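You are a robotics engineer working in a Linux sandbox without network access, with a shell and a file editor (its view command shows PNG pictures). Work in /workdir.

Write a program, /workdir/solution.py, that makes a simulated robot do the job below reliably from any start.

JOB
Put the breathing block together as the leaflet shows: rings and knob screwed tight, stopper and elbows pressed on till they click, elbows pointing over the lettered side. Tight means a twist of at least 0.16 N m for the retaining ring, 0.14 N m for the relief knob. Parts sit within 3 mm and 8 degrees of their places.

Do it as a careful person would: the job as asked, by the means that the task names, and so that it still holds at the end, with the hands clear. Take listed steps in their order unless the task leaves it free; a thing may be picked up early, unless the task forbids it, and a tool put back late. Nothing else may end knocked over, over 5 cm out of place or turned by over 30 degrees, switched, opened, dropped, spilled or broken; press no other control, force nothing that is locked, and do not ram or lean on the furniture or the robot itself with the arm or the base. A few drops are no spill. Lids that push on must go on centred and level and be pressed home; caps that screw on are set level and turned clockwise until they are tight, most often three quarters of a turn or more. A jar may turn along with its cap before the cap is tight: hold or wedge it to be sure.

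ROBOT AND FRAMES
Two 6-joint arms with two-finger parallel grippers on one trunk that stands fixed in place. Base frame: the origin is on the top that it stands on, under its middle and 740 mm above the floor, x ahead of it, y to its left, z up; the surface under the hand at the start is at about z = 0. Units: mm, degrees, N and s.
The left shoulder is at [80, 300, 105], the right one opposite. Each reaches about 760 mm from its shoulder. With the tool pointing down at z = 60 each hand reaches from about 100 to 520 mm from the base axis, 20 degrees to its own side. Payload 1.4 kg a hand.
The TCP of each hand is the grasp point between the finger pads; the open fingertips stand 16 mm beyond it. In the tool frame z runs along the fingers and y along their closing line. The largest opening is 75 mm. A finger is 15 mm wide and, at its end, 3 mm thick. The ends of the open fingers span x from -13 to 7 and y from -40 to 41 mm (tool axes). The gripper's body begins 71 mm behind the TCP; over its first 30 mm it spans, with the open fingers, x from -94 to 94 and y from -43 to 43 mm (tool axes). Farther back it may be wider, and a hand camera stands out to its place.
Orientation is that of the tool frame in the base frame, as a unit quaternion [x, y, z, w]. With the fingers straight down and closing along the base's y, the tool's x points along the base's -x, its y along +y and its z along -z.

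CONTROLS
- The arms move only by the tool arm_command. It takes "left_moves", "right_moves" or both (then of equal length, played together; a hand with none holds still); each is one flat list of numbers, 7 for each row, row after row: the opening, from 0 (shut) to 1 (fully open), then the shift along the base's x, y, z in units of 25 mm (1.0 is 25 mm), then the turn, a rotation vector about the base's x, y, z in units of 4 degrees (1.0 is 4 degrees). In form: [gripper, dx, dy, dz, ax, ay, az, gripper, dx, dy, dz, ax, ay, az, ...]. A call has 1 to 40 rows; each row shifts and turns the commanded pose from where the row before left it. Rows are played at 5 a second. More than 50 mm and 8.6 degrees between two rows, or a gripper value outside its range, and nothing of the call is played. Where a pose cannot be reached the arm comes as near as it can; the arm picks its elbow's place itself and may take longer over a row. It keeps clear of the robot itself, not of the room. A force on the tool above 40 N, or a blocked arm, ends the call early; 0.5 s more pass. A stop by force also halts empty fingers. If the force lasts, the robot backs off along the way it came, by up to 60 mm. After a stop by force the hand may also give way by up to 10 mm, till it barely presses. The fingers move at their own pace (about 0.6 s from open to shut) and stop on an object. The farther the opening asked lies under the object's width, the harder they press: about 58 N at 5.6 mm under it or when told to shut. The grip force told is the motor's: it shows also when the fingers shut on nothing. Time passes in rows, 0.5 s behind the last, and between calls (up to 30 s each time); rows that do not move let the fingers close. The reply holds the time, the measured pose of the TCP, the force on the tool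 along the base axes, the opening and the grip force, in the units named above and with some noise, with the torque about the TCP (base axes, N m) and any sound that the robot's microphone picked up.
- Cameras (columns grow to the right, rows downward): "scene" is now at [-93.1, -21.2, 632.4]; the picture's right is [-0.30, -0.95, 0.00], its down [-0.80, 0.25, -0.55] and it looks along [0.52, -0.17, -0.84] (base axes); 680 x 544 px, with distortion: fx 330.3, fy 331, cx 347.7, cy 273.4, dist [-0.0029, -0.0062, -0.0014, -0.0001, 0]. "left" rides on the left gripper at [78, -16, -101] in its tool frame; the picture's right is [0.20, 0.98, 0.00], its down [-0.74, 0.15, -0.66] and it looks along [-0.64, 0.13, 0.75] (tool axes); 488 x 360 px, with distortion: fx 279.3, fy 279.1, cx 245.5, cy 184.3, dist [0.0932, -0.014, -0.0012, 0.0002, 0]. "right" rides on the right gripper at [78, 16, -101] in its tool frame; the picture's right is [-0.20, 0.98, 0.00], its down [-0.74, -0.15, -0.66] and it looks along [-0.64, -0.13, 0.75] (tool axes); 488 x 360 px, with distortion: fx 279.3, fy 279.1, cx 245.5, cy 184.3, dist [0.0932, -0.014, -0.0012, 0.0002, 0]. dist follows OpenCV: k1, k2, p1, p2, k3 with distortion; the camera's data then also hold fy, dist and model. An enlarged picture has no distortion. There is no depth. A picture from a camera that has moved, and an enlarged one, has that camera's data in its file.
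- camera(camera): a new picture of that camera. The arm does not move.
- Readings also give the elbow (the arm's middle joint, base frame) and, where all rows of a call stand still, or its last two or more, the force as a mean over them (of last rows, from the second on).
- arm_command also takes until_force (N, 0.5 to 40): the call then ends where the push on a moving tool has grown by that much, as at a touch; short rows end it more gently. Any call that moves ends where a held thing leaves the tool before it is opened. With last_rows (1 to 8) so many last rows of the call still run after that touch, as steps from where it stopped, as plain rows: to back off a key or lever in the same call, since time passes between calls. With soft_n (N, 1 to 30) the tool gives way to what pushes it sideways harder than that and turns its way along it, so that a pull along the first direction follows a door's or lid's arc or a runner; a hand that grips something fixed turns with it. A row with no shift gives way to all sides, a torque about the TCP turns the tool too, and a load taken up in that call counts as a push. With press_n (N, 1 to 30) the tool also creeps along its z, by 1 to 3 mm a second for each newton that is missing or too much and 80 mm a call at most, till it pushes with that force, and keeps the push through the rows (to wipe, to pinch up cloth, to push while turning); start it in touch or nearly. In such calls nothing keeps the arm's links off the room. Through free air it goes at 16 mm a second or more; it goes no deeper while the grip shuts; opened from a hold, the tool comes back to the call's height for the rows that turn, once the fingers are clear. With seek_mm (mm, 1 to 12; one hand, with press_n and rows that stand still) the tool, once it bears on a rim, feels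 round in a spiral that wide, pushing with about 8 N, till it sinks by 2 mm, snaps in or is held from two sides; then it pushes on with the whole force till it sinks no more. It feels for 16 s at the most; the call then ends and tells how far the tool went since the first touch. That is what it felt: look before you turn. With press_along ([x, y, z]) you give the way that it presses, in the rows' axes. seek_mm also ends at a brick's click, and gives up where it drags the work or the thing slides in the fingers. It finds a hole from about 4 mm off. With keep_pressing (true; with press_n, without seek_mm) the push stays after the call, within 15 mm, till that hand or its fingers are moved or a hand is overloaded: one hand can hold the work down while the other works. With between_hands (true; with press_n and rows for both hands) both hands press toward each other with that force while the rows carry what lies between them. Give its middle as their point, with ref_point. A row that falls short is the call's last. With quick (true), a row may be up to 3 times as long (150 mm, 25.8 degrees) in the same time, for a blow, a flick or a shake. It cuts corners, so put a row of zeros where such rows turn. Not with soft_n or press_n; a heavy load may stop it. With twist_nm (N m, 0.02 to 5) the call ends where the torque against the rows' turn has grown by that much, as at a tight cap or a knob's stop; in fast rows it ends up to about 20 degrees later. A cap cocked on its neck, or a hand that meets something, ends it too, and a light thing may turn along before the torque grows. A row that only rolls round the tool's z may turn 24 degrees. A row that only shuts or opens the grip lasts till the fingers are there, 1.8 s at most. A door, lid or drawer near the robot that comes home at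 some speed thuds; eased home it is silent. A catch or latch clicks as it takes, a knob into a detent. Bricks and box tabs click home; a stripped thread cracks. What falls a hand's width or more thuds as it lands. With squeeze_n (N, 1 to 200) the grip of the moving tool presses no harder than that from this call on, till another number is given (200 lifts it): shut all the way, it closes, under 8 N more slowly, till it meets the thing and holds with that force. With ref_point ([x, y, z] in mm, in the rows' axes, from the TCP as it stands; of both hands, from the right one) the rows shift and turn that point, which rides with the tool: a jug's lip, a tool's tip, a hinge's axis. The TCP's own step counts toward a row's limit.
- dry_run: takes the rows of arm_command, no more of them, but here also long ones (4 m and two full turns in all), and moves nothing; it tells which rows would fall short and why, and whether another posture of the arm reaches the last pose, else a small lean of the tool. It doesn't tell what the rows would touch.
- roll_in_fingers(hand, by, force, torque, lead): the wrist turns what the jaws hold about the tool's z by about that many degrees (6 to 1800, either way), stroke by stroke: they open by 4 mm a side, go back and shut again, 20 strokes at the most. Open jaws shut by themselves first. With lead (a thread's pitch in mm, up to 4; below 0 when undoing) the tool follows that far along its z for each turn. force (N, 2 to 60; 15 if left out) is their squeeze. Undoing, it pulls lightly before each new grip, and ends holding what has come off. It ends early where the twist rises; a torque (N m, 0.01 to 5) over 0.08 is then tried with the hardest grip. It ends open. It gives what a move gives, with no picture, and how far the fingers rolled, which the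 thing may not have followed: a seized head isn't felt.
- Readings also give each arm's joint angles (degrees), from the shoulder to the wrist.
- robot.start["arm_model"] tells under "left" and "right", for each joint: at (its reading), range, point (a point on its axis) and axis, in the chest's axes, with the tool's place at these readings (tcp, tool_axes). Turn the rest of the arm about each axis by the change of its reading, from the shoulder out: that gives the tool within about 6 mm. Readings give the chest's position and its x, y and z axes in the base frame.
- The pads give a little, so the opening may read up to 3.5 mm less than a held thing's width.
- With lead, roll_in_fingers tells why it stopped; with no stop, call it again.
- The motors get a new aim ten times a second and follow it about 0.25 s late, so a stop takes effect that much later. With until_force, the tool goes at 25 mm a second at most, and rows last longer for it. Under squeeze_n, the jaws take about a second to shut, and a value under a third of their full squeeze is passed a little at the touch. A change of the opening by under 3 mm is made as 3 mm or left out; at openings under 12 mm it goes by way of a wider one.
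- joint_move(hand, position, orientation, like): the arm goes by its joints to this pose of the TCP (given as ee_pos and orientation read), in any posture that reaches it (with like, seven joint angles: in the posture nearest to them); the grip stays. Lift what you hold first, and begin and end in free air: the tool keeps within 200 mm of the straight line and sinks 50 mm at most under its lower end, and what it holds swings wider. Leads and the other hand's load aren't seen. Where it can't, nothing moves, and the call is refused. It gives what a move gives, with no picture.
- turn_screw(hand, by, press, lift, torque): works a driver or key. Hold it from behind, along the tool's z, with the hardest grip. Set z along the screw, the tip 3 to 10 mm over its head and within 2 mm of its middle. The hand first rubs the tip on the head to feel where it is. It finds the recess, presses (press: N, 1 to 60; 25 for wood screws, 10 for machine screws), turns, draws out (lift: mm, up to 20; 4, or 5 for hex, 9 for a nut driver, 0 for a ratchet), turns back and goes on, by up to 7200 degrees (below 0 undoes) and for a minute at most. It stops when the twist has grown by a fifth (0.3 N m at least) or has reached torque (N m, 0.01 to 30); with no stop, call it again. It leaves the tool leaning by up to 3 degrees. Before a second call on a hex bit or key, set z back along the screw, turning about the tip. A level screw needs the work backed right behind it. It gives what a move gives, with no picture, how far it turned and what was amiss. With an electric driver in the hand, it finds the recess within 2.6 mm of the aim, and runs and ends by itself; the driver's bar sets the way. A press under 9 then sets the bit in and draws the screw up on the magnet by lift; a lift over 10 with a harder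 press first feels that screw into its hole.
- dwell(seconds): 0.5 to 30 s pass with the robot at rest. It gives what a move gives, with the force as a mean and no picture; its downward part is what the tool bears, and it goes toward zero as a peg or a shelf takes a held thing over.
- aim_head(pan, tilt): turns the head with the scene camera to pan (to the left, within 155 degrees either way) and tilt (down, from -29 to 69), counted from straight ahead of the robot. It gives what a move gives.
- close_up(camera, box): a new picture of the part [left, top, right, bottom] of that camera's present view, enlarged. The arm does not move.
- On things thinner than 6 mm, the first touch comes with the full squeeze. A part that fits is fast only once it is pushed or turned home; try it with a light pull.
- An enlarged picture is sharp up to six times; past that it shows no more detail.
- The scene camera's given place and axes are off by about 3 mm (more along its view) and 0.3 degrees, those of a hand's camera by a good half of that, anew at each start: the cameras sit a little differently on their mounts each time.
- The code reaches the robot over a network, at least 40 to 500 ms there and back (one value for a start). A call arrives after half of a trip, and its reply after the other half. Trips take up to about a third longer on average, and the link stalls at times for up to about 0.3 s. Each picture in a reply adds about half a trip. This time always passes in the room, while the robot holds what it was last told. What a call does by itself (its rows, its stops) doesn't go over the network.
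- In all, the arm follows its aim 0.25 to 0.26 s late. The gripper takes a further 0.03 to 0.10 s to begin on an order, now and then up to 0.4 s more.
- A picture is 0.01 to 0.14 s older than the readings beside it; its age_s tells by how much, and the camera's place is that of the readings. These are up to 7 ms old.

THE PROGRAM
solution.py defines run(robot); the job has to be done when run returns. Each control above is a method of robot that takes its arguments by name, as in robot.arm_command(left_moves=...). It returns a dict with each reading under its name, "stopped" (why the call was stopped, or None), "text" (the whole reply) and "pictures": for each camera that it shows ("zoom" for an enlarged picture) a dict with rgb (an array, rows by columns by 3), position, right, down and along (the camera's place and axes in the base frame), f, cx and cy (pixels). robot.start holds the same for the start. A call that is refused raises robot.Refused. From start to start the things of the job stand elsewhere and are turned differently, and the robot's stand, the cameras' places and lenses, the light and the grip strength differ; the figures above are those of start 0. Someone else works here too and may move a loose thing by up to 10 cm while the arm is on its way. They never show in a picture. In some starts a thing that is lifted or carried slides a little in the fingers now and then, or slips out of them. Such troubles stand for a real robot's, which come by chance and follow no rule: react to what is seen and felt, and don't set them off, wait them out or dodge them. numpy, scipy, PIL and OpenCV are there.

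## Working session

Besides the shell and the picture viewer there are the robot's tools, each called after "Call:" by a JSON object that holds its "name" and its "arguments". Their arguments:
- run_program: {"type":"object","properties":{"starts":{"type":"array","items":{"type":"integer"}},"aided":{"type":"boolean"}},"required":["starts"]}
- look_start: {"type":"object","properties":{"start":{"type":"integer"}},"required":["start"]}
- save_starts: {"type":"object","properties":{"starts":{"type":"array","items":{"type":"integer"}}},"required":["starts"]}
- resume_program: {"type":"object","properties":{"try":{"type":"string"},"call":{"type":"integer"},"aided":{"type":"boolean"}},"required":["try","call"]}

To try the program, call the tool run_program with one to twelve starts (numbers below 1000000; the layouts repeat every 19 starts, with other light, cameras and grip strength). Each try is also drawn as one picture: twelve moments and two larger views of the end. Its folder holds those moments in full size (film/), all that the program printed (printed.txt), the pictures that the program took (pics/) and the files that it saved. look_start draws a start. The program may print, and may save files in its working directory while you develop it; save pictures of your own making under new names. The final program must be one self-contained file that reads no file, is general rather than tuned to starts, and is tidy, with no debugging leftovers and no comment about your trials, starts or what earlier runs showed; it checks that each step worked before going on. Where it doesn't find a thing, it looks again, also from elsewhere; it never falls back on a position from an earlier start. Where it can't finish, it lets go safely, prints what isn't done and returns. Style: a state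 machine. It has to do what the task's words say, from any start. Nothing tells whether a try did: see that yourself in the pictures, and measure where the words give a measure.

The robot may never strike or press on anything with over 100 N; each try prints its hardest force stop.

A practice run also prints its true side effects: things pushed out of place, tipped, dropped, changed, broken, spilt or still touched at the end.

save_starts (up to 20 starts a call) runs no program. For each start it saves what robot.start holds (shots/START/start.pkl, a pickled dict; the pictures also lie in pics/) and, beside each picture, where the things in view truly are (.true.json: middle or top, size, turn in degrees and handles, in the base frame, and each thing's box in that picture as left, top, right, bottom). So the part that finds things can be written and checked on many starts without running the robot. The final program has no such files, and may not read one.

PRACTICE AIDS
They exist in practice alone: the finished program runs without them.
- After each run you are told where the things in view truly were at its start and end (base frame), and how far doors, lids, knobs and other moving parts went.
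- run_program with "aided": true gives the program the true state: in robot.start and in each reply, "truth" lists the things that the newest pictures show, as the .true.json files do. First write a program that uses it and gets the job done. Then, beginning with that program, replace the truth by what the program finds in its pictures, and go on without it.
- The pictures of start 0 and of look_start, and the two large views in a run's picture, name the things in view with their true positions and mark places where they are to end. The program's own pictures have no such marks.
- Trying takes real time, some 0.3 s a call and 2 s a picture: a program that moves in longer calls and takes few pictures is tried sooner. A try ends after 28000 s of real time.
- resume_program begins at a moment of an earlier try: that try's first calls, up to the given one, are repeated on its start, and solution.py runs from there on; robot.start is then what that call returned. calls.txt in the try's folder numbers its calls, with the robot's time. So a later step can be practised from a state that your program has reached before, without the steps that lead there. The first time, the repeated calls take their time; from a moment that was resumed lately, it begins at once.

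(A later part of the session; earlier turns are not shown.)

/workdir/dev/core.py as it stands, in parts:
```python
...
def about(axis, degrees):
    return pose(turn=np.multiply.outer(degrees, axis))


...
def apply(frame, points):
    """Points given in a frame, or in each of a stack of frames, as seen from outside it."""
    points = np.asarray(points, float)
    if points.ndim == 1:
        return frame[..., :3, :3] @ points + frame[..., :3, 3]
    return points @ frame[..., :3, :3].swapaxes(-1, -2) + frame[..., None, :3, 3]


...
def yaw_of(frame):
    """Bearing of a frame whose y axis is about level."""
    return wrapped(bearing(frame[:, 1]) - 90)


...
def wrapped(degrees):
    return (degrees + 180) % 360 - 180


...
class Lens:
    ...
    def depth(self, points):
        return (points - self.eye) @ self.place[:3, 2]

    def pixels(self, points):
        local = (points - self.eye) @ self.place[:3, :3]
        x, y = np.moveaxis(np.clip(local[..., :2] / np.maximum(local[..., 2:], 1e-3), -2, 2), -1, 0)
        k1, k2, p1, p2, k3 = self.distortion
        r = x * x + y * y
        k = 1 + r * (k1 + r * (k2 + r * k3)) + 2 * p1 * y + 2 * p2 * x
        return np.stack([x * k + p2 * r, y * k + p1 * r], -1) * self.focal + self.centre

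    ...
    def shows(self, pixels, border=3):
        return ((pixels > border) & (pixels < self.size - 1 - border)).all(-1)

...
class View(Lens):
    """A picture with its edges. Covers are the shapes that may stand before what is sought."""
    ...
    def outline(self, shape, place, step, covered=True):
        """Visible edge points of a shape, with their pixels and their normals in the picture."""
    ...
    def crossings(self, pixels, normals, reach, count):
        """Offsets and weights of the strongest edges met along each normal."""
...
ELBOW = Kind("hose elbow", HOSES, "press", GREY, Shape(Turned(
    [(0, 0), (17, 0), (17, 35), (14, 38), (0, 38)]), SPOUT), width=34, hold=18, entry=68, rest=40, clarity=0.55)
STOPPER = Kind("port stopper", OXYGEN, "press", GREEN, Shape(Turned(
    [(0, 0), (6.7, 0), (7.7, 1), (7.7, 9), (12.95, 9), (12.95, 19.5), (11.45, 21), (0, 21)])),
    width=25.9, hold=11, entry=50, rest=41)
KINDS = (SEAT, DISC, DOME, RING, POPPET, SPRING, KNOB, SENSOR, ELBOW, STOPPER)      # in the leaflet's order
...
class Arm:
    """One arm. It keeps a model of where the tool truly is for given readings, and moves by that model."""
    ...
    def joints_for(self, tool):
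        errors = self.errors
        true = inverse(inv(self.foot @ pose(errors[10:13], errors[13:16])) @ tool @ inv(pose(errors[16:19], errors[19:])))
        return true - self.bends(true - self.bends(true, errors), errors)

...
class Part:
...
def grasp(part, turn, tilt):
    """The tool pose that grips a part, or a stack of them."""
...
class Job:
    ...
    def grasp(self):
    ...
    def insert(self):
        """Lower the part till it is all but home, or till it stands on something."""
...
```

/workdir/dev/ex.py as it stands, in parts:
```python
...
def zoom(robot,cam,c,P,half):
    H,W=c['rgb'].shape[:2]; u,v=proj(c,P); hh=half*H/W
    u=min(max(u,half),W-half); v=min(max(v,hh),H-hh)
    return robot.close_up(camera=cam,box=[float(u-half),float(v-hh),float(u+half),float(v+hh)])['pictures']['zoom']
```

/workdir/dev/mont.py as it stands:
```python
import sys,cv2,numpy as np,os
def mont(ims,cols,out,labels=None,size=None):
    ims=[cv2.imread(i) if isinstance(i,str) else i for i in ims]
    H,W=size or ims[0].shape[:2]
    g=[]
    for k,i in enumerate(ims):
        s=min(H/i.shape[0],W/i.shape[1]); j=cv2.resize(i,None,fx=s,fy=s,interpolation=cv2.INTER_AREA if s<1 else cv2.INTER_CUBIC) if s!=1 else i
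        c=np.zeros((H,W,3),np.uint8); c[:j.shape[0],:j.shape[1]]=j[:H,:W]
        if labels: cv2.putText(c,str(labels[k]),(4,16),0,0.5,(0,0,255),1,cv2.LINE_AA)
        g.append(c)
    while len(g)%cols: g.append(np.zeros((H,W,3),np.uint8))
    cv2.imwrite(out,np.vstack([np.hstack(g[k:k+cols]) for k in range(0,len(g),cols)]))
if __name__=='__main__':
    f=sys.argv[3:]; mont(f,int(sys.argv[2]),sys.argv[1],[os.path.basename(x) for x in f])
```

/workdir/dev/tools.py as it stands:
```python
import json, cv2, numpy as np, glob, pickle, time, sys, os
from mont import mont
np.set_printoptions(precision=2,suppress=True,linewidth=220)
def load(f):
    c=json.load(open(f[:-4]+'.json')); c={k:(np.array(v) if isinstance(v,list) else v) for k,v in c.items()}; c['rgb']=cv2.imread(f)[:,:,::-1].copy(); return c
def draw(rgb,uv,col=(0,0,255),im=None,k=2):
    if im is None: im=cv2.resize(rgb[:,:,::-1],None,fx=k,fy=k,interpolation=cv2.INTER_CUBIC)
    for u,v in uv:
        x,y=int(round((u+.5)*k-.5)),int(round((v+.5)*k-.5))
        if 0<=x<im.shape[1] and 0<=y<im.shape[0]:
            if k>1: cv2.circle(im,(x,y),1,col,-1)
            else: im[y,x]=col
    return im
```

View /workdir/tmp/m.png

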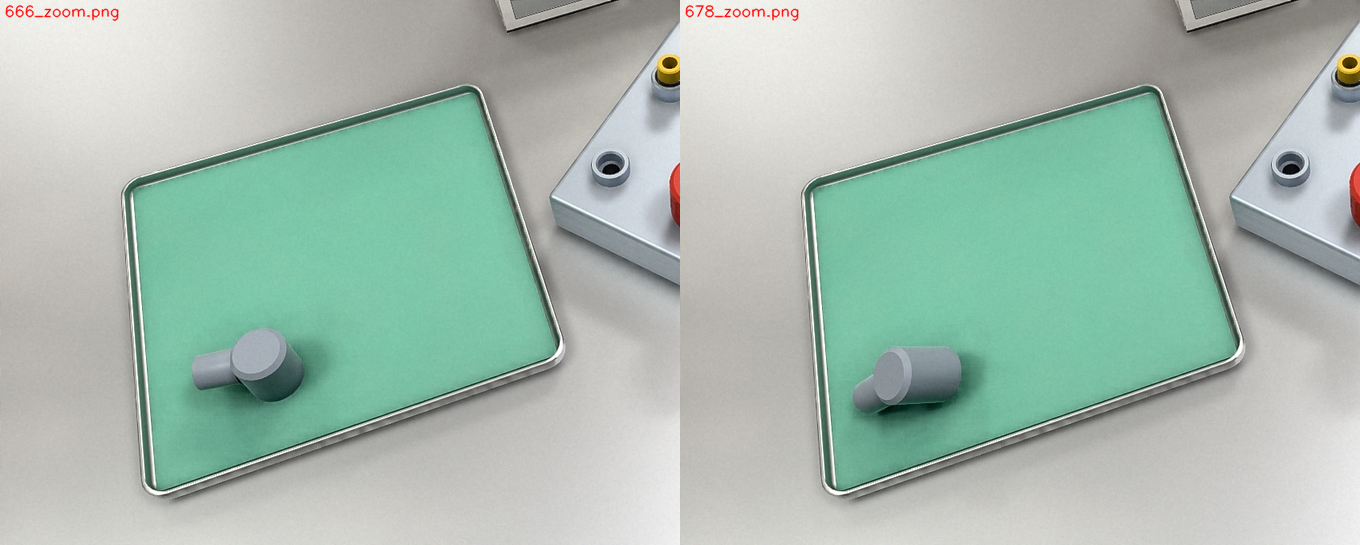

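```bash
cd /workdir && awk '/CHOOSE call 614/{f=1} f' runs/021_start26/notes.txt | sed 's/ real.*//' | cut -c1-150 | grep -v "^  block 0\|mounted flow" | head -175
```

```text
CHOOSE call 614 t 1135.10
  PLAN hose elbow right cost 3.10 at [364.7 119.4 27.1] turn -90 tilt 22.50 INSP lean 0.00
APPROACH call 614 t 1135.10
  part 0.83 [3.0 -1.0 3.5 0.9 0.1 5.9] #155
  part 0.94 [-2.4 2.0 1.0 0.1 0.1 -5.0] #156
GRASP call 619 t 1147.90
    miss [0.4 1.2 1.9] z 49.87 F [1.4 1.9 0.8] w 45.00  
    miss [0.1 0.7 -0.2] z 34.31 F [1.4 2.4 1.3] w 45.00  
    miss [0.1 1.1 -0.0] z 31.50 F [1.3 3.2 2.0] w 45.00  
    miss [0.3 1.2 -0.3] z 31.28 F [3.6 5.0 2.3] w 33.30  
LIFT call 623 t 1153.90
  held 0.94 0.44 0.98 0.54 [1.1 0.2 64.6 -0.5 -157.8 1.4] w 33.30 #157
CARRY call 625 t 1155.80
    miss [4.8 -0.3 0.2] z 99.82 F [-3.0 0.1 -1.4] w 33.30  
  held 0.88 0.44 0.88 0.90 [-1.8 0.1 64.5 -0.0 -157.8 0.2] w 33.30 #159
ALIGN call 628 t 1164.00
    [-2.0 0.5 73.1] F [3.4 1.5 0.5] M -0.02 spin 0 w 33.30  
  held 0.85 0.86 0.85 0.88 [-1.8 -0.0 64.6 0.1 -157.9 -0.1] w 33.30 #160
    [-1.2 0.1 70.4] F [3.4 0.3 1.0] M -0.01 spin 0 w 33.30  
  held 0.86 0.40 0.86 0.46 [-1.7 0.0 64.6 -0.0 -157.8 0.0] w 33.30 #162
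INSERT call 634 t 1167.80
    [0.6 -0.0 65.4] F [3.2 -0.4 0.3] M -0.01 spin 0 w 33.30  
    [0.6 -0.0 59.7] F [0.8 -0.3 1.6] M 0.02 spin 0 w 33.30  
    [0.3 0.1 53.2] F [0.4 -0.1 0.3] M -0.01 spin 0 w 33.30  
    [0.1 0.3 47.3] F [-0.4 -0.2 0.6] M -0.01 spin 0 w 33.30  
PRESS call 638 t 1175.50
    [0.5 0.3 45.9] F [0.9 1.1 1.0] M 0.02 spin 0 w 33.00  
    [0.5 0.3 43.6] F [0.5 -0.5 0.3] M 0.02 spin 0 w 33.00  
    [-0.1 0.5 40.7] F [-0.5 0.1 0.9] M 0.01 spin 0 w 33.00  
    [-0.1 0.4 39.8] F [1.0 -1.5 9.8] M 0.02 spin 0 w 33.00  
    [0.0 0.2 39.1] F [0.3 -3.2 15.1] M 0.01 spin 0 w 33.00  
    [0.2 0.4 37.8] F [-0.2 -1.3 20.3] M 0.16 spin 0 w 33.00  snap
    [-0.4 0.6 40.1] F [-2.7 -0.3 -10.3] M -0.17 spin 0 w 33.00  
RELEASE call 645 t 1183.50
CHECK call 647 t 1187.90
>> The hose elbow is on the INSP port.
  check hose elbow 0.96 [0.1 -0.2 0.3 -0.4 -0.1 3.3] #165
SURVEY call 649 t 1187.90
    miss [9.2 -2.2 0.6] z 190.31 F [3.7 3.1 -3.3] w 42.90  
  mounted hose elbow 1.26 [0.1 -0.0 0.0 -0.0 -0.1 0.4]
  mounted hose elbow 0.83 [0.1 0.1 0.0 0.0 -0.1 10.4]
  block [317.5 -247.3] 172.34 2 True views 3 weak [] lack []
CHOOSE call 654 t 1198.80
  PLAN hose elbow right cost 10.25 at [404.5 -216.5 59.0] turn 90 tilt -7.50 INSP lean 0.00
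APPROACH call 654 t 1198.80
  part 0.80 [-0.3 -1.2 0.5 0.2 -0.0 -8.4] #166
  part 0.77 [0.6 0.1 0.6 0.0 -0.1 3.7] #167
GRASP call 658 t 1210.30
    miss [0.9 0.0 0.3] z 78.44 F [-2.6 -0.2 -1.3] w 45.00  
    miss [0.2 0.0 -0.4] z 64.50 F [-0.4 -0.3 2.5] w 45.00  
    miss [0.2 -0.0 -0.1] z 61.87 F [-0.8 0.0 0.7] w 45.00  
    miss [-1.4 0.9 -1.0] z 60.92 F [-2.5 -0.8 1.8] w 35.90  
LIFT call 662 t 1216.20
    miss [1.0 0.8 -1.9] z 101.02 F [0.3 0.1 -1.1] w 33.30  pop
  held 0.76 0.59 0.76 0.75 [-2.8 -0.5 73.2 -1.7 173.0 0.5] w 33.30 #168
CARRY call 664 t 1218.20
  held 0.73 0.75 0.74 0.37 [-2.9 -0.1 78.4 -0.8 173.0 0.1] w 33.30 #170
ALIGN call 667 t 1220.40
    [-0.2 0.5 75.6] F [2.4 -1.4 1.3] M 0.01 spin 0 w 33.30  
  held 0.80 0.81 0.79 0.37 [-3.0 0.0 78.4 -4.2 172.9 -0.2] w 33.30 #171
    [0.1 0.6 71.2] F [-0.7 0.3 1.0] M -0.02 spin 0 w 33.30  
  held 0.74 0.74 0.75 0.74 [-2.9 0.0 78.4 -4.5 172.9 -0.3] w 33.30 #173
INSERT call 673 t 1224.30
    [0.3 0.4 64.9] F [-0.1 0.2 0.3] M -0.01 spin 0 w 33.30  
    [0.8 0.5 57.8] F [0.6 0.2 0.4] M -0.01 spin 0 w 33.30  
    [-0.4 0.4 52.1] F [-0.4 0.4 2.0] M -0.01 spin 0 w 33.30  
    [-0.2 0.4 45.5] F [0.5 0.4 1.2] M -0.05 spin 0 w 33.30  
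PRESS call 677 t 1232.10
    [0.4 0.5 44.5] F [2.1 0.6 1.2] M 0.01 spin 0 w 33.00  
    [0.5 0.4 42.0] F [2.0 0.1 2.6] M -0.02 spin 0 w 33.00  
    [0.5 -0.3 41.2] F [1.9 -1.7 7.0] M -0.02 spin 0 w 33.00  
    [0.4 -1.0 40.6] F [1.4 -2.1 12.7] M 0.03 spin 0 w 33.00  
    [1.1 -1.9 39.9] F [0.9 -3.6 15.1] M -0.02 spin 0 w 33.00  
    [1.1 -1.6 38.4] F [3.5 -4.4 22.1] M 0.24 spin 0 w 33.00  snap
    [0.3 -0.5 41.0] F [-3.6 1.4 -6.0] M -0.13 spin 0 w 33.00  
RELEASE call 684 t 1240.30
CHECK call 686 t 1244.70
>> The hose elbow is on the INSP port.
  check hose elbow 0.82 [0.3 -0.0 0.4 0.1 0.1 0.3] #176
SURVEY call 688 t 1244.70
    miss [6.5 -4.5 2.5] z 192.28 F [-0.3 1.1 0.3] w 42.90  
  mounted hose elbow 1.21 [0.1 -0.0 0.1 -0.1 -0.1 0.4]
  mounted hose elbow 0.83 [0.1 0.0 0.0 -0.0 -0.1 -5.7]
  block [317.6 -247.4] 172.27 2 True views 3 weak [] lack []
CHOOSE call 692 t 1252.30
  PLAN port stopper right cost 3.57 at [402.9 -606.1 18.7] turn 330 tilt 17.50 oxygen lean 0.00
APPROACH call 692 t 1252.30
    miss [2.9 -3.8 2.2] z 53.95 F [-0.1 1.4 1.5] w 48.10  
  part 1.12 [-1.5 -1.7 3.8 -1.3 -0.5 0.0] #177
    miss [-0.5 0.4 -4.8] z 31.65 F [3.2 -1.4 0.3] w 36.90  
  part 1.09 [-0.2 -0.0 0.6 -0.1 -0.1 -0.0] #178
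GRASP call 696 t 1262.20
    miss [0.5 -1.1 0.8] z 30.92 F [0.4 -1.4 1.0] w 36.90  
    miss [0.4 -0.8 0.6] z 27.44 F [1.8 -0.1 0.7] w 36.90  
    miss [0.7 -1.3 2.2] z 26.06 F [0.0 0.7 1.8] w 36.90  
    miss [-0.8 0.1 -1.6] z 22.22 F [3.2 -2.8 3.0] w 25.20  
LIFT call 700 t 1267.60
  held 1.14 0.52 1.15 0.62 [-2.8 -0.3 47.2 -0.2 -163.1 -1.1] w 25.20 #179
CARRY call 702 t 1269.30
    miss [-2.8 -5.5 -2.9] z 69.47 F [-0.2 -0.7 0.1] w 25.20  
  held 1.16 0.52 1.16 0.53 [-2.6 -0.1 46.8 -0.0 -163.0 -0.1] w 25.20 #181
ALIGN call 705 t 1276.00
    [0.3 2.9 55.6] F [0.9 -0.2 1.5] M -0.02 spin 270 w 25.20  
  held 1.16 1.16 1.16 0.48 [-2.7 0.0 46.8 0.0 -163.1 0.1] w 25.20 #182
    [-0.5 1.2 52.0] F [0.5 0.2 0.8] M -0.03 spin 270 w 25.20  
  held 1.13 1.13 1.13 1.13 [-2.6 0.0 46.7 -0.0 -163.0 -0.0] w 25.20 #184
INSERT call 711 t 1280.10
    [0.5 0.4 48.2] F [-1.7 -0.5 9.0] M -0.01 spin 270 w 25.20  
>> Lifting to try again: the port stopper stands 7 mm high.
    [-0.4 0.0 62.7] F [-0.5 0.0 -1.7] M -0.02 spin 270 w 25.20  
  held 1.14 0.48 1.14 0.51 [-2.5 0.0 46.7 0.0 -163.1 0.1] w 25.20 #186
ALIGN call 714 t 1284.30
    [0.5 0.8 57.4] F [0.1 0.8 1.1] M -0.01 spin 270 w 25.20  
  held 1.10 0.62 1.10 0.49 [-2.5 0.1 46.6 0.0 -163.2 0.3] w 25.20 #187
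    [0.2 -1.2 52.2] F [-0.2 -1.0 1.5] M -0.02 spin 270 w 25.20  
  held 1.10 0.49 1.11 0.88 [-2.6 -0.2 46.7 -0.1 -163.1 -0.4] w 25.20 #189
INSERT call 720 t 1287.60
    [0.7 -0.2 46.4] F [2.0 -0.4 1.8] M -0.01 spin 270 w 25.20  
    [0.6 -0.1 45.3] F [0.9 0.0 1.3] M 0.02 spin 270 w 25.20  
PRESS call 722 t 1291.80
    [0.7 -0.1 45.2] F [0.1 -0.2 0.6] M -0.03 spin 270 w 24.70  
    [0.5 -0.0 44.0] F [-1.0 0.5 2.0] M 0.00 spin 270 w 24.70  
    [0.6 -0.0 42.7] F [-0.8 0.3 12.6] M -0.01 spin 270 w 24.70  
    [1.0 0.4 41.3] F [-2.1 -1.0 17.2] M -0.04 spin 270 w 24.70  snap
    [0.5 0.2 42.2] F [-3.8 -0.8 -0.6] M -0.05 spin 270 w 24.70  
RELEASE call 727 t 1297.30
CHECK call 729 t 1300.30
>> The port stopper is on the oxygen port.
  check port stopper 1.12 [-0.4 -0.2 1.0 0.2 0.1 -0.0] #192
SURVEY call 731 t 1300.30
    miss [10.4 -12.4 3.9] z 193.63 F [3.8 3.0 -3.0] w 34.60  
  mounted hose elbow 1.20 [0.1 -0.0 0.1 -0.1 -0.1 0.4]
  mounted hose elbow 0.98 [0.1 0.1 0.0 -0.0 -0.1 -9.0]
  block [317.6 -247.4] 172.27 2 True views 3 weak [] lack []
CHOOSE call 735 t 1309.70
  PLAN hose elbow right cost 8.52 at [404.6 -216.8 59.0] turn -90 tilt 12.50 INSP lean 0.00
APPROACH call 735 t 1309.70
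  part 0.95 [1.0 0.7 0.4 0.4 -0.1 0.6] #193
  part 1.03 [-0.6 -0.4 -0.1 -0.0 0.1 -3.0] #194
GRASP call 740 t 1322.40
    miss [-0.2 1.8 0.3] z 75.18 F [1.3 0.6 1.4] w 44.70  
    miss [0.6 1.8 0.9] z 62.50 F [-0.2 0.7 1.0] w 44.70  
    miss [1.1 1.9 0.5] z 59.09 F [0.5 0.3 1.6] w 44.70  
    miss [0.3 1.3 -1.4] z 57.21 F [1.0 0.4 1.1] w 33.30  
LIFT call 744 t 1328.30
    miss [-0.1 1.4 -0.1] z 100.28 F [-0.7 0.2 -2.5] w 32.50  pop
  held 0.40 0.93 0.95 0.95 [4.3 -0.4 77.5 -1.1 -167.3 -0.0] w 32.50 #195
CARRY call 746 t 1330.90
  held 0.96 1.06 1.04 1.04 [1.7 -0.0 93.2 0.8 -167.4 -0.1] w 32.50 #197
ALIGN call 749 t 1333.30
    [-1.3 1.7 75.8] F [0.3 0.3 1.0] M -0.03 spin 0 w 32.50  
  held 0.97 0.96 1.08 1.05 [1.6 0.0 93.3 0.3 -167.4 -0.0] w 32.50 #198
    [-1.4 0.3 72.2] F [1.5 -0.1 0.6] M -0.01 spin 0 w 32.50  
  held 1.05 1.07 1.08 0.65 [1.6 -0.0 93.2 -13.0 -166.8 1.4] w 32.50 #200
INSERT call 755 t 1337.20
    [-0.4 0.3 71.9] F [1.5 -0.1 0.6] M -0.01 spin 0 w 32.50 row 1 steps farther than a row can; nothing moved 
>> INSERT: row 1 steps farther than a row can; nothing moved
RECOVER call 756 t 1337.20
SET_DOWN call 757 t 1339.50
    miss [4.4 0.7 1.3] z 56.93 F [-1.0 1.2 -1.7] w 32.50  
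  held 0.86 0.86 0.86 0.57 [1.1 -0.5 93.6 0.3 -167.7 -0.9] w 32.50 #202
    miss [2.4 0.2 -1.1] z 46.92 F [0.6 -0.9 0.8] w 32.50  
    miss [2.2 -0.4 0.0] z 46.04 F [0.9 -0.6 0.6] w 32.50  
    miss [1.9 -0.5 -0.3] z 44.20 F [0.4 -0.1 1.4] w 32.50  
    miss [1.2 0.2 0.0] z 43.06 F [1.2 -0.5 2.0] w 32.50  
    miss [1.3 0.2 1.1] z 42.69 F [0.7 -0.6 3.2] w 32.50  
    miss [1.5 0.5 2.1] z 42.15 F [0.3 -0.5 8.2] w 32.50  
    miss [1.2 0.8 2.8] z 42.81 F [0.4 -0.1 -0.6] w 43.40  
    miss [2.4 -0.5 -0.6] z 82.30 F [0.8 -0.5 -2.7] w 43.40  
>> The hose elbow is put down for a new grip.
SURVEY call 767 t 1358.30
    miss [10.0 -0.6 2.5] z 192.21 F [1.1 0.8 0.4] w 43.40  
  mounted hose elbow 1.28 [0.1 0.0 0.1 -0.1 -0.2 0.4]
  block [317.7 -247.5] 172.25 2 True views 3 weak [] lack []
CHOOSE call 772 t 1368.10
```

```bash
cd /workdir && d=runs/021_start26/ov; python3 dev/mont.py tmp/m.png 3 $d/155.jpg $d/156.jpg $d/165.jpg $d/166.jpg $d/193.jpg $d/200.jpg
```

```text
(no output)
```

View /workdir/tmp/m.png

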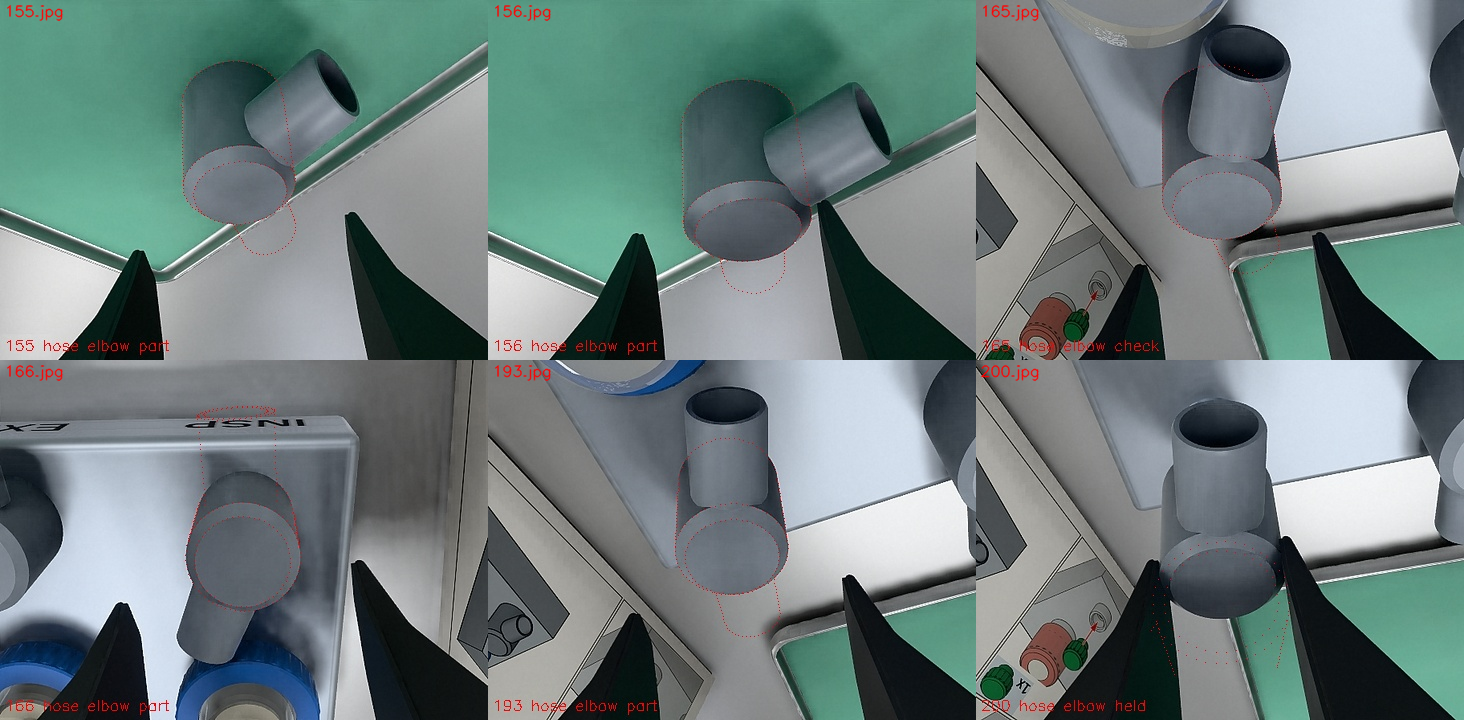

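```bash
cd /workdir && python3 - <<'EOF'
import sys; sys.path.insert(0,'dev')
from core import *
import pickle
B=pickle.load(open('runs/021_start26/bench.pkl','rb'))
for b in B[:18:2]: print([(P[:2,3].round().tolist(),round(yaw_of(P)),round(float(m),2)) for k,P,m,port in b[3] if KINDS[k] is ELBOW])
EOF
ls runs/021_start26/pics | head -16 | tr '\n' ' '
```

```text
[([309.0, -664.0], 73, 1.01), ([365.0, 119.0], 175, 0.81)]
[([309.0, -664.0], 73, 1.0), ([365.0, 119.0], 144, 0.79)]
[([309.0, -663.0], 73, 1.01), ([365.0, 119.0], 137, 0.79)]
[([309.0, -663.0], 73, 1.02), ([365.0, 119.0], 137, 0.79)]
[([309.0, -663.0], 73, 1.03), ([365.0, 119.0], 137, 0.78)]
[([309.0, -663.0], 73, 1.04), ([365.0, 119.0], 138, 0.8)]
[([309.0, -664.0], 73, 1.04), ([365.0, 119.0], 137, 0.8)]
[([309.0, -663.0], 73, 1.04), ([365.0, 119.0], 137, 0.81)]
[([323.0, -206.0], 172, inf), ([365.0, 119.0], 138, 0.81)]
000_left.json 000_left.png 000_right.json 000_right.png 000_scene.json 000_scene.png 006_scene.json 006_scene.png 007_zoom.json 007_zoom.png 009_zoom.json 009_zoom.png 010_zoom.json 010_zoom.png 014_left.json 014_left.png 
```

```bash
cd /workdir && cat > tmp/yaw1.py <<'EOF'
import sys; sys.path.insert(0,'dev')
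from core import *
from tools import *
def curve(v,P,step=1.5):
    out=[]
    for a in range(0,360,10):
        _,px,n=v.outline(ELBOW.shape,P@about(Z,a),step)
        sc=v.focal[0]/v.depth(P[:3,3])
        off,w=v.crossings(px,n,int(2*sc)+1,3); pull=(w*np.exp(-(off/(1.2*sc))**2)).max(1)
        out.append((pull.mean(),(pull-.3).sum()))
    return np.array(out)
ims=[]
for f in sorted(glob.glob('runs/02[01]*/bench.pkl')):
    s=int(f.split('start')[1].split('/')[0])%19
    T=json.load(open('shots/%d/pics/000_scene.true.json'%s))['things']
    b=pickle.load(open(f,'rb'))[0]
    V=[View(load(g)) for g in sorted(glob.glob(f[:-9]+'pics/0*zoom.png'))[:3]]
    for k,P,m,port in b[3]:
        if KINDS[k] is not ELBOW: continue
        v=next((v for v in V if v.shows(v.pixels(P[:3,3]+Z*19),40)),None)
        if v is None: continue
        t=[t['yaw'] for t in T if 'elbow' in t['name'] and norm(P[:2,3]-t['centre'][:2])<25]
        c=curve(v,P); i=c.argmax(0); far=lambda j:np.array([abs(wrapped(10*(q-i[j])))>25 for q in range(36)])
        print(f[5:16],t,round(yaw_of(P)),'%.2f'%m,'mean',i[0]*10,'%.2f %.2f'%(c[i[0],0],c[far(0),0].max()),'sum',i[1]*10,'%.0f %.0f'%(c[i[1],1],c[far(1),1].max()))
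        if 'start26' in f or 'start22' in f:
            x,y=v.pixels(P[:3,3]+Z*19).astype(int); im=draw(v.picture['rgb'],v.outline(ELBOW.shape,P@about(Z,10*i[1]),2)[1],k=3); im=cv2.copyMakeBorder(im,200,200,200,200,0); ims.append(im[3*y:3*y+400,3*x:3*x+400])
cv2.imwrite('tmp/m.png',np.hstack(ims))
EOF
python3 tmp/yaw1.py
```

```text
020_start19 [121.0] 120 0.95 mean 0 0.76 0.64 sum 0 104 81
020_start19 [-77.0] -76 0.88 mean 0 0.65 0.59 sum 0 107 72
020_start22 [65.0] 65 1.00 mean 0 0.69 0.61 sum 0 87 72
020_start22 [-143.0] -144 0.87 mean 0 0.62 0.52 sum 0 77 57
020_start23 [-38.0] -37 1.11 mean 0 0.78 0.63 sum 0 115 83
020_start23 [113.0] 113 1.06 mean 0 0.70 0.59 sum 0 96 71
020_start29 [56.0] 55 1.19 mean 0 0.83 0.69 sum 0 128 96
020_start29 [145.0] 145 1.14 mean 0 0.77 0.63 sum 0 116 80
020_start32 [57.0] 58 1.06 mean 0 0.77 0.65 sum 0 117 89
020_start32 [-94.0] -93 0.90 mean 0 0.70 0.56 sum 0 119 64
020_start34 [-51.0] -50 1.07 mean 0 0.76 0.63 sum 0 106 80
020_start34 [-78.0] -77 0.85 mean 0 0.63 0.53 sum 0 101 59
021_start20 [-90.0] -90 0.81 mean 0 0.68 0.55 sum 0 108 60
021_start20 [-70.0] 109 0.75 mean 180 0.57 0.50 sum 180 83 52
021_start24 [102.0] 102 1.17 mean 0 0.76 0.61 sum 0 115 75
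021_start24 [-96.0] -98 0.79 mean 0 0.56 0.44 sum 0 74 34
021_start25 [58.0] 59 1.28 mean 0 0.79 0.67 sum 0 122 93
021_start25 [-10.0] -9 1.10 mean 0 0.77 0.65 sum 0 119 91
021_start26 [74.0] 73 1.01 mean 0 0.75 0.64 sum 0 109 79
021_start26 [-98.0] 175 0.81 mean 90 0.58 0.54 sum 90 82 63
021_start27 [-13.0] -12 1.18 mean 0 0.80 0.65 sum 0 121 87
021_start27 [180.0] 179 1.14 mean 0 0.76 0.69 sum 0 118 98
021_start30 [-33.0] -32 1.00 mean 0 0.68 0.52 sum 0 108 54
021_start30 [174.0] 173 1.00 mean 0 0.75 0.60 sum 0 128 74
021_start31 [] -37 1.03 mean 0 0.76 0.64 sum 0 113 89
021_start31 [-25.0] -25 0.84 mean 0 0.63 0.52 sum 0 95 56
021_start33 [172.0] 171 1.08 mean 0 0.72 0.61 sum 0 107 79
021_start33 [-124.0] -125 0.89 mean 0 0.68 0.53 sum 0 108 56
```

View /workdir/tmp/m.png

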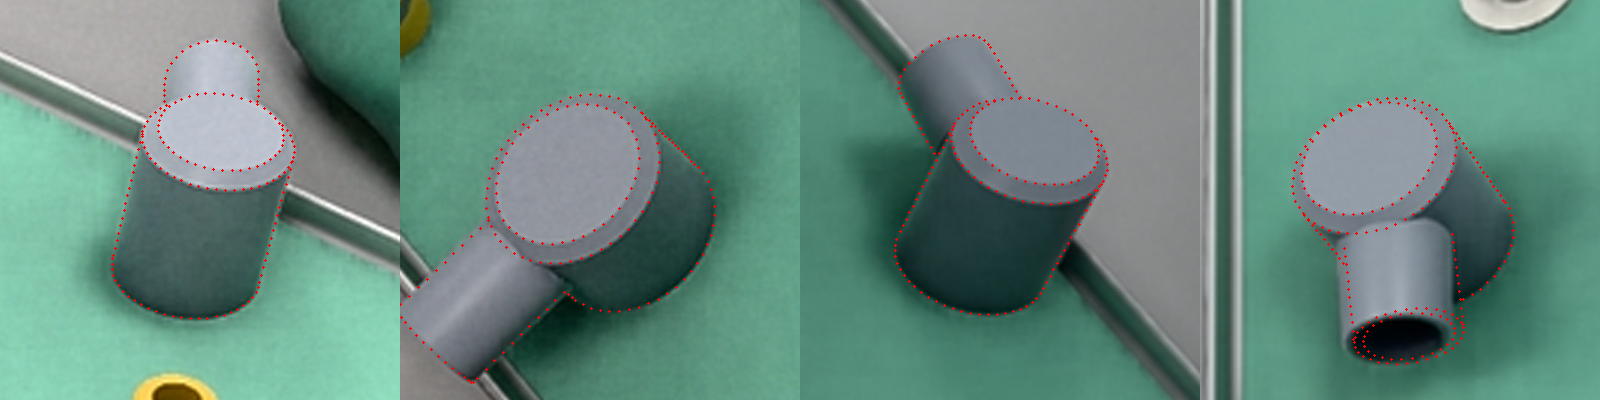

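```bash
cd /workdir && show(){ awk -v a=$2 -v b=$3 '/ call /{c=$3} c>=a&&c<=b' runs/$1/notes.txt | sed 's/ real.*//' | cut -c1-150; }; show 021_start27 627 640; echo; show 021_start20 664 698 | grep -v mounted; for s in 27 30 24; do grep -B14 "N m after" runs/021_start$s/notes.txt | grep -v "^--" | awk '/spin/{printf "%s:%s ",$11,$9} /N m after/{print $4,$6,$10}'; done; grep "^  block \[" runs/021_start30/notes.txt | cut -c1-32 | uniq | tr '\n' ' '
```

```text
CHOOSE call 627 t 1157.80
  PLAN hose elbow right cost 2.06 at [370.5 -411.6 27.0] turn 75 tilt 10.00 EXP lean 0.00
APPROACH call 627 t 1157.80
    miss [1.9 -4.1 0.4] z 69.19 F [-2.2 0.4 -1.1] w 56.20  
  part 0.91 [0.1 -3.0 1.6 -0.9 -0.6 0.4] #160
  part 0.88 [-0.8 0.3 0.0 0.6 0.3 -1.1] #161
GRASP call 632 t 1170.20
    miss [0.7 -0.6 -0.8] z 43.76 F [1.0 0.1 0.6] w 45.20  
    miss [0.7 -0.7 0.9] z 32.21 F [1.1 -0.4 1.1] w 45.20  
    miss [0.7 -0.6 1.3] z 29.54 F [-0.7 -0.5 1.0] w 45.20  
    miss [0.5 -1.0 0.0] z 28.28 F [-3.9 1.7 1.9] w 32.90  
LIFT call 636 t 1176.20
  held 0.28 1.11 0.45 0.37 [-4.8 -1.4 82.6 -6.0 171.5 2.2] w 32.50 #162
CARRY call 638 t 1178.80
>> CARRY: the hose elbow can't be mounted in this grip
RECOVER call 638 t 1178.80
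SET_DOWN call 639 t 1180.40
    miss [1.0 -0.3 -0.3] z 58.35 F [-0.3 0.4 0.8] w 32.50  
  held 0.97 0.97 0.97 0.93 [4.0 -0.1 99.0 -1.5 171.5 0.2] w 32.50 #163
    miss [0.3 -0.2 0.5] z 51.12 F [-0.2 -0.4 1.5] w 32.50  
    miss [-0.0 -0.2 -0.6] z 48.09 F [-0.1 0.0 0.9] w 32.50  
    miss [0.6 -0.0 -0.3] z 46.86 F [-0.6 -0.2 1.2] w 32.50  
    miss [0.2 0.4 0.2] z 45.86 F [0.0 -0.1 0.9] w 32.50  
    miss [-0.4 0.0 -0.0] z 44.12 F [-0.7 0.1 1.2] w 32.50  
    miss [-0.4 0.0 1.3] z 44.00 F [0.2 -0.1 3.6] w 32.50  
    miss [-0.4 -0.3 2.6] z 43.80 F [-0.4 0.8 5.2] w 32.50  
    miss [-0.1 0.4 0.6] z 41.74 F [-0.2 -1.2 1.0] w 43.50  
    miss [-2.0 -0.5 -0.0] z 85.88 F [0.6 0.8 -1.8] w 43.50  
>> The hose elbow is put down for a new grip.

CHOOSE call 664 t 1339.90
  PLAN port stopper right cost 34.60 at [383.0 -232.5 10.7] turn 230 tilt 42.50 None lean 179.49 [315.9 -369.6 21.7] 95.00
APPROACH call 664 t 1339.90
  part 0.85 [-1.5 -2.2 0.3 -0.0 -1.1 -0.0] #166
  part 0.77 [0.1 -0.6 0.0 -0.1 0.1 -0.0] #167
GRASP call 668 t 1352.20
    miss [-1.5 1.0 -0.8] z 20.17 F [1.5 -0.3 1.2] w 36.80  
    miss [-1.9 0.4 -1.5] z 7.80 F [-0.5 -0.1 2.0] w 36.80  
    miss [-1.8 0.6 -0.3] z 5.95 F [-3.3 -0.9 7.1] w 36.80  
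    miss [0.4 0.6 -0.1] z 6.25 F [0.5 -1.0 2.2] w 24.80  
LIFT call 672 t 1357.80
  held 0.97 0.96 0.97 0.97 [-1.7 -0.4 8.1 0.2 43.0 -0.1] w 24.80 #168
SET_DOWN call 674 t 1359.80
    miss [1.1 -1.4 -2.8] z 33.78 F [1.0 -0.5 0.3] w 24.80  
  held 0.99 0.99 0.99 0.99 [-0.5 0.3 8.2 -0.2 43.0 0.1] w 24.80 #169
    miss [-0.7 0.1 -1.0] z 27.54 F [-0.1 -0.2 0.5] w 24.80  
    miss [-0.2 0.0 -0.0] z 26.49 F [-0.5 -0.4 1.7] w 24.80  
    miss [0.1 0.2 -0.1] z 24.90 F [-0.4 -1.3 1.0] w 24.80  
    miss [0.8 0.3 -0.0] z 23.52 F [-0.3 -0.2 1.6] w 24.80  
    miss [0.7 -0.4 1.2] z 23.31 F [0.0 0.1 3.2] w 24.80  
    miss [0.5 -0.9 2.6] z 23.28 F [0.4 2.1 4.6] w 24.80  
    miss [1.2 -0.9 0.5] z 21.09 F [0.4 0.2 0.6] w 35.00  
    miss [0.4 -0.8 0.9] z 63.32 F [0.1 -0.9 -1.2] w 35.00  
>> The port stopper is put down for a new grip.
SURVEY call 684 t 1375.00
    miss [5.2 -13.3 3.1] z 187.70 F [3.5 3.2 -3.8] w 35.00  
  block [292.7 -118.4] 6.94 2 True views 3 weak [('port stopper', 0.68, 90, None)] lack []
CHOOSE call 689 t 1385.30
  PLAN port stopper right cost 12.03 at [315.7 -367.3 21.0] turn 0 tilt -42.50 None lean 89.95 [420.0 -460.0 18.5] 0.00
APPROACH call 689 t 1385.30
  part 1.10 [-0.9 -4.1 2.8 -0.9 0.3 -0.3] #170
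  part 1.06 [-0.3 -0.5 -0.2 -0.0 0.0 -0.0] #171
GRASP call 693 t 1396.40
    miss [0.6 -0.1 0.2] z 41.74 F [0.9 1.1 0.9] w 36.80  
    miss [-0.2 0.9 6.9] z 31.93 F [3.3 -4.9 14.7] w 36.80  
    miss [-0.2 1.3 9.4] z 31.51 F [1.7 -3.9 17.2] w 36.80  
    miss [-3.2 3.3 10.0] z 32.15 F [-0.8 -5.4 16.5] w 22.00  
LIFT call 697 t 1402.20
    miss [0.2 0.5 -0.0] z 52.93 F [0.2 0.0 -0.6] w 0.00 stopped in row 5 (right hand): the held thing left the tool; the commanded pose is now the mea
>> LIFT: stopped in row 5 (right hand): the held thing left the tool; the commanded pose is now the measured one
RECOVER call 698 t 1403.90
-99:0.01 -99:-0.06 110:-0.05 110:0.08 100:0.09 90:0.05 80:0.05 70:0.06 60:0.08 50:0.16 40:0.27 37:0.35 34:0.51 31:0.68 ring 0.68 1132
159:0.04 89:0.03 19:0.03 -10:0.02 -10:-0.02 159:0.04 159:0.03 149:0.09 139:0.08 129:0.12 119:0.05 109:0.05 99:0.93 89:1.40 ring 1.40 1093
139:0.00 129:0.05 119:0.05 109:0.04 99:0.03 89:0.07 79:0.07 69:0.06 59:0.08 49:0.04 39:0.14 29:0.50 19:0.60 16:0.60 knob 0.60 1166
179:0.09 109:0.08 59:0.07 49:0.06 39:0.03 39:0.03 249:0.00 249:0.09 239:0.28 229:0.31 226:0.29 223:0.32 220:0.63 217:1.23 ring 1.23 1085
140:0.07 70:0.11 0:0.12 -19:0.03 -19:-0.03 140:-0.05 140:0.08 70:0.05 60:0.09 50:0.14 40:0.03 30:0.30 20:0.36 17:0.76 ring 0.76 1086
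249:-0.03 249:0.06 239:0.08 229:0.08 219:0.08 209:0.07 199:0.08 189:0.08 179:0.11 169:0.06 159:0.07 149:0.31 139:0.46 136:0.53 knob 0.53 1166
290:0.04 280:0.07 270:0.07 260:0.08 250:0.17 240:0.22 237:0.23 234:0.08 231:0.06 228:0.06 225:0.14 222:0.34 219:0.67 216:0.87 ring 0.87 1107
69:0.03 69:-0.07 199:-0.01 199:0.09 189:0.08 179:0.09 169:0.17 159:0.09 156:0.08 153:0.27 150:0.27 147:0.36 144:0.33 141:0.36 ring 0.36 1101
180:0.03 170:0.07 160:0.05 150:0.07 140:0.08 130:0.05 120:0.05 110:0.01 110:-0.04 300:-0.05 300:0.04 290:0.31 280:0.37 277:0.55 knob 0.55 1166
  block [355.1 -46.8] -108.92 2    block [355.1 -46.8] -108.93 2    block [355.1 -46.8] -108.94 2    block [355.2 -46.6] -108.86 2    block [355.2 -46.5] -108.83 2    block [355.2 -46.8] -108.91 2    block [355.2 -46.8] -108.92 2    block [355.2 -46.8] -108.90 2    block [355.1 -46.8] -108.95 2    block [355.0 -46.8] -108.88 2    block [355.0 -46.9] -108.88 2    block [355.0 -46.8] -108.86 2    block [350.4 -45.4] -111.06 2    block [350.5 -45.3] -111.03 2    block [350.3 -45.4] -111.10 2    block [350.4 -45.4] -111.11 2    block [350.5 -45.2] -111.12 2    block [350.5 -45.1] -111.16 2    block [350.4 -45.3] -111.10 2    block [350.4 -45.2] -111.09 2  
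```

```bash
cd /workdir && cat > dev/show.sh <<'EOF'
#!/bin/bash
awk -v a=$2 -v b=$3 '/ call /{c=$3} c>=a&&c<=b' /workdir/runs/$1/notes.txt | sed 's/ real.*//' | cut -c1-170 | grep -v mounted
EOF
chmod +x dev/show.sh; grep -n "PLAN relief" runs/021_start30/notes.txt; grep -A42 "PLAN relief pop" runs/021_start30/notes.txt | sed 's/ real.*//' | cut -c1-150 | tail -30; python3 dev/mont.py tmp/m.png 3 runs/021_start30/ov/098.jpg runs/021_start30/ov/099.jpg runs/021_start20/ov/171.jpg
```

```text
400:  PLAN relief poppet left cost 2.54 at [363.1 180.3 24.1] turn 340 tilt 25.00 relief lean 0.00
437:  PLAN relief spring left cost 2.34 at [416.2 213.3 23.1] turn 350 tilt 25.00 relief lean 0.00
473:  PLAN relief knob right cost 3.17 at [420.8 -297.7 24.4] turn 350 tilt 7.50 relief lean 0.00
  block 0.47 [1.9 -0.1 1.3 -0.1 -0.1 0.0] foot [0.2 -4.6 70.4] #93
  held 1.21 1.21 1.21 1.21 [0.6 -0.0 66.3 0.0 -155.5 0.0] w 11.30 #94
ALIGN call 392 t 762.70
    [0.8 1.6 72.1] F [-3.9 4.5 -1.7] M -0.03 spin 80 w 11.30  
  held 1.22 1.22 1.22 1.22 [0.7 0.0 66.3 0.0 -155.4 0.1] w 11.30 #95
  block 0.47 [0.3 -0.6 -0.8 -0.1 -0.1 -0.0] foot [0.3 1.3 72.8] #96
    [-0.4 -0.2 65.2] F [1.7 -2.2 2.1] M 0.01 spin 80 w 11.30  
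  held 1.22 1.22 1.22 1.22 [0.8 -0.0 66.1 -0.0 -155.5 -0.1] w 11.30 #97
  block 0.47 [-0.3 0.0 0.4 -0.0 -0.0 -0.1] foot [-0.5 -0.0 65.0] #98
INSERT call 398 t 766.30
    [-0.6 0.0 56.8] F [4.1 -5.4 1.0] M 0.00 spin 80 w 11.30  
    [-0.7 -0.0 52.3] F [3.3 -4.9 1.7] M 0.01 spin 80 w 11.30  
    [-0.3 -0.4 47.2] F [3.7 -5.6 1.4] M 0.00 spin 80 w 11.30  
    [0.2 0.7 42.6] F [3.3 -5.2 0.4] M 0.04 spin 80 w 11.30  
RELEASE call 402 t 773.70
CHECK call 404 t 781.60
  block 0.39 [-8.3 1.5 1.1 0.0 -0.0 -1.6] foot  #99
>> The relief poppet is on the relief port.
  check relief poppet 1.08 [0.6 -0.8 -0.6 -0.6 -0.4 -0.0] #100
SURVEY call 406 t 781.60
    miss [-1.4 2.6 3.0] z 191.22 F [4.3 -1.0 -2.6] w 21.20  
  mounted relief poppet 0.83 [-0.5 -0.9 -0.0 -0.1 -0.0 -0.0]
  block [350.4 -45.4] -111.06 2 True views 3 weak [] lack []
CHOOSE call 411 t 792.40
  PLAN relief spring left cost 2.34 at [416.2 213.3 23.1] turn 350 tilt 25.00 relief lean 0.00
APPROACH call 411 t 792.40
  part 1.13 [0.1 0.5 1.4 1.0 -1.6 0.0] #101
  part 1.04 [-0.2 0.2 -0.5 -0.0 -0.0 -0.0] #102
GRASP call 415 t 803.20
    miss [-0.9 -0.3 -0.4] z 35.91 F [-0.6 -0.3 0.0] w 30.20  
```

View /workdir/tmp/m.png

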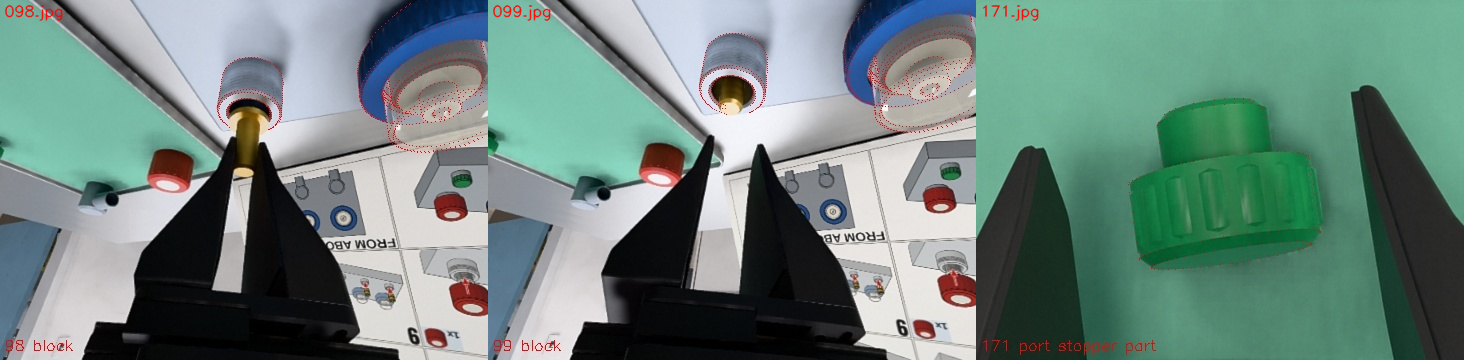

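```bash
cd /workdir && dev/show.sh 021_start20 699 716; python3 - <<'EOF'
import sys; sys.path.insert(0,'dev')
from core import *
from tools import *
B=pickle.load(open('runs/021_start20/bench.pkl','rb'))
class R: start=pickle.load(open('shots/1/start.pkl','rb'))
a=Arm(R,'right')
for b,t in zip(B[-5:-2],(42.5,-42.5,-40)):
    for k,P,m,port in b[3]:
        if KINDS[k] is STOPPER:
            p=Part(STOPPER,P); T=grasp(p,0,t); print(p.middle,yaw_of(P),a.joints_for(T),apply(T,[[-94,0,-71],[-94,0,-180]]))
print([(t[:2,3],yaw_of(t)) for t in b[1]])
EOF
ls runs/021_start20/film; python3 dev/mont.py tmp/m.png 2 runs/021_start20/pics/00[5-9]_scene.png
```

```text
SURVEY call 700 t 1406.40
  block [292.7 -118.4] 6.94 2 True views 3 weak [('port stopper', 0.69, 90, None)] lack []
CHOOSE call 704 t 1413.10
  PLAN port stopper right cost 14.02 at [296.3 -360.3 21.0] turn 0 tilt -40.00 None lean 89.91 [420.0 -460.0 18.5] 0.00
APPROACH call 704 t 1413.10
  part 0.99 [-1.1 -3.7 2.4 -0.8 0.2 -0.3] #172
  part 1.02 [-0.2 -0.8 -0.1 -0.1 0.0 0.0] #173
GRASP call 708 t 1423.90
    miss [0.4 -0.1 0.2] z 41.34 F [-0.1 0.5 1.5] w 37.10  
    miss [0.8 -0.4 -0.7] z 23.75 F [-0.5 0.4 2.5] w 37.10  
    miss [0.9 -0.3 0.0] z 21.46 F [-0.1 -0.1 1.7] w 37.10  
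    miss [1.2 -0.5 -0.1] z 21.36 F [0.3 -0.5 0.3] w 24.80  
LIFT call 712 t 1429.70
  held 1.28 1.27 1.28 0.53 [3.4 -0.0 45.9 0.0 -131.1 0.1] w 24.80 #174
SET_DOWN call 714 t 1431.70
    miss [-0.7 0.1 -1.0] z 36.37 F [0.3 -1.0 1.1] w 24.80  
  held 1.12 1.12 1.12 1.11 [3.3 0.0 46.3 0.0 -131.1 0.1] w 24.80 #175
    miss [-0.4 -0.0 0.2] z 29.55 F [-0.6 1.1 1.9] w 24.80  
    miss [-0.0 0.5 -0.6] z 26.81 F [0.4 0.0 2.4] w 24.80  
    miss [0.4 0.2 -0.7] z 25.22 F [-0.6 0.1 2.6] w 24.80  
    miss [1.5 -0.3 0.7] z 25.18 F [-0.8 -0.1 2.4] w 24.80  
    miss [3.3 -1.4 1.5] z 24.62 F [-2.0 0.1 3.3] w 24.80  
    miss [4.7 -2.0 3.0] z 24.69 F [-2.7 1.1 4.6] w 24.80  
    miss [3.3 -1.4 1.1] z 22.75 F [0.0 0.9 2.4] w 34.60  
    miss [1.9 -1.1 -1.7] z 66.35 F [0.0 0.8 -1.8] w 34.60  
>> The port stopper is put down for a new grip.
[ 382.97 -232.47   10.66] -179.9994918346443 [   9.29   49.58   66.16  106.38   -6.26 -173.12] [[ 371.42 -232.47  132.47]
 [ 445.06 -232.47  212.83]]
[ 315.67 -367.3    20.97] -106.49432033423761 [-46.08  25.55 115.57  63.22 -35.98  52.4 ] [[ 278.6  -492.49   18.66]
 [ 257.69 -563.1    99.02]]
[ 296.33 -360.34   20.96] -106.3030281304418 [-47.05  20.76 120.84  61.62 -33.54  52.17] [[ 259.71 -485.56   24.02]
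 [ 240.04 -552.81  107.52]]
[(array([ 372.5 , -417.59]), np.float64(90.56827873764138)), (array([276.95, 159.34]), np.float64(106.12684016514453))]
00_0s.png
01_22s.png
02_110s.png
03_186s.png
04_266s.png
05_360s.png
06_484s.png
07_597s.png
08_743s.png
09_1030s.png
10_1266s.png
11_1501s.png
```

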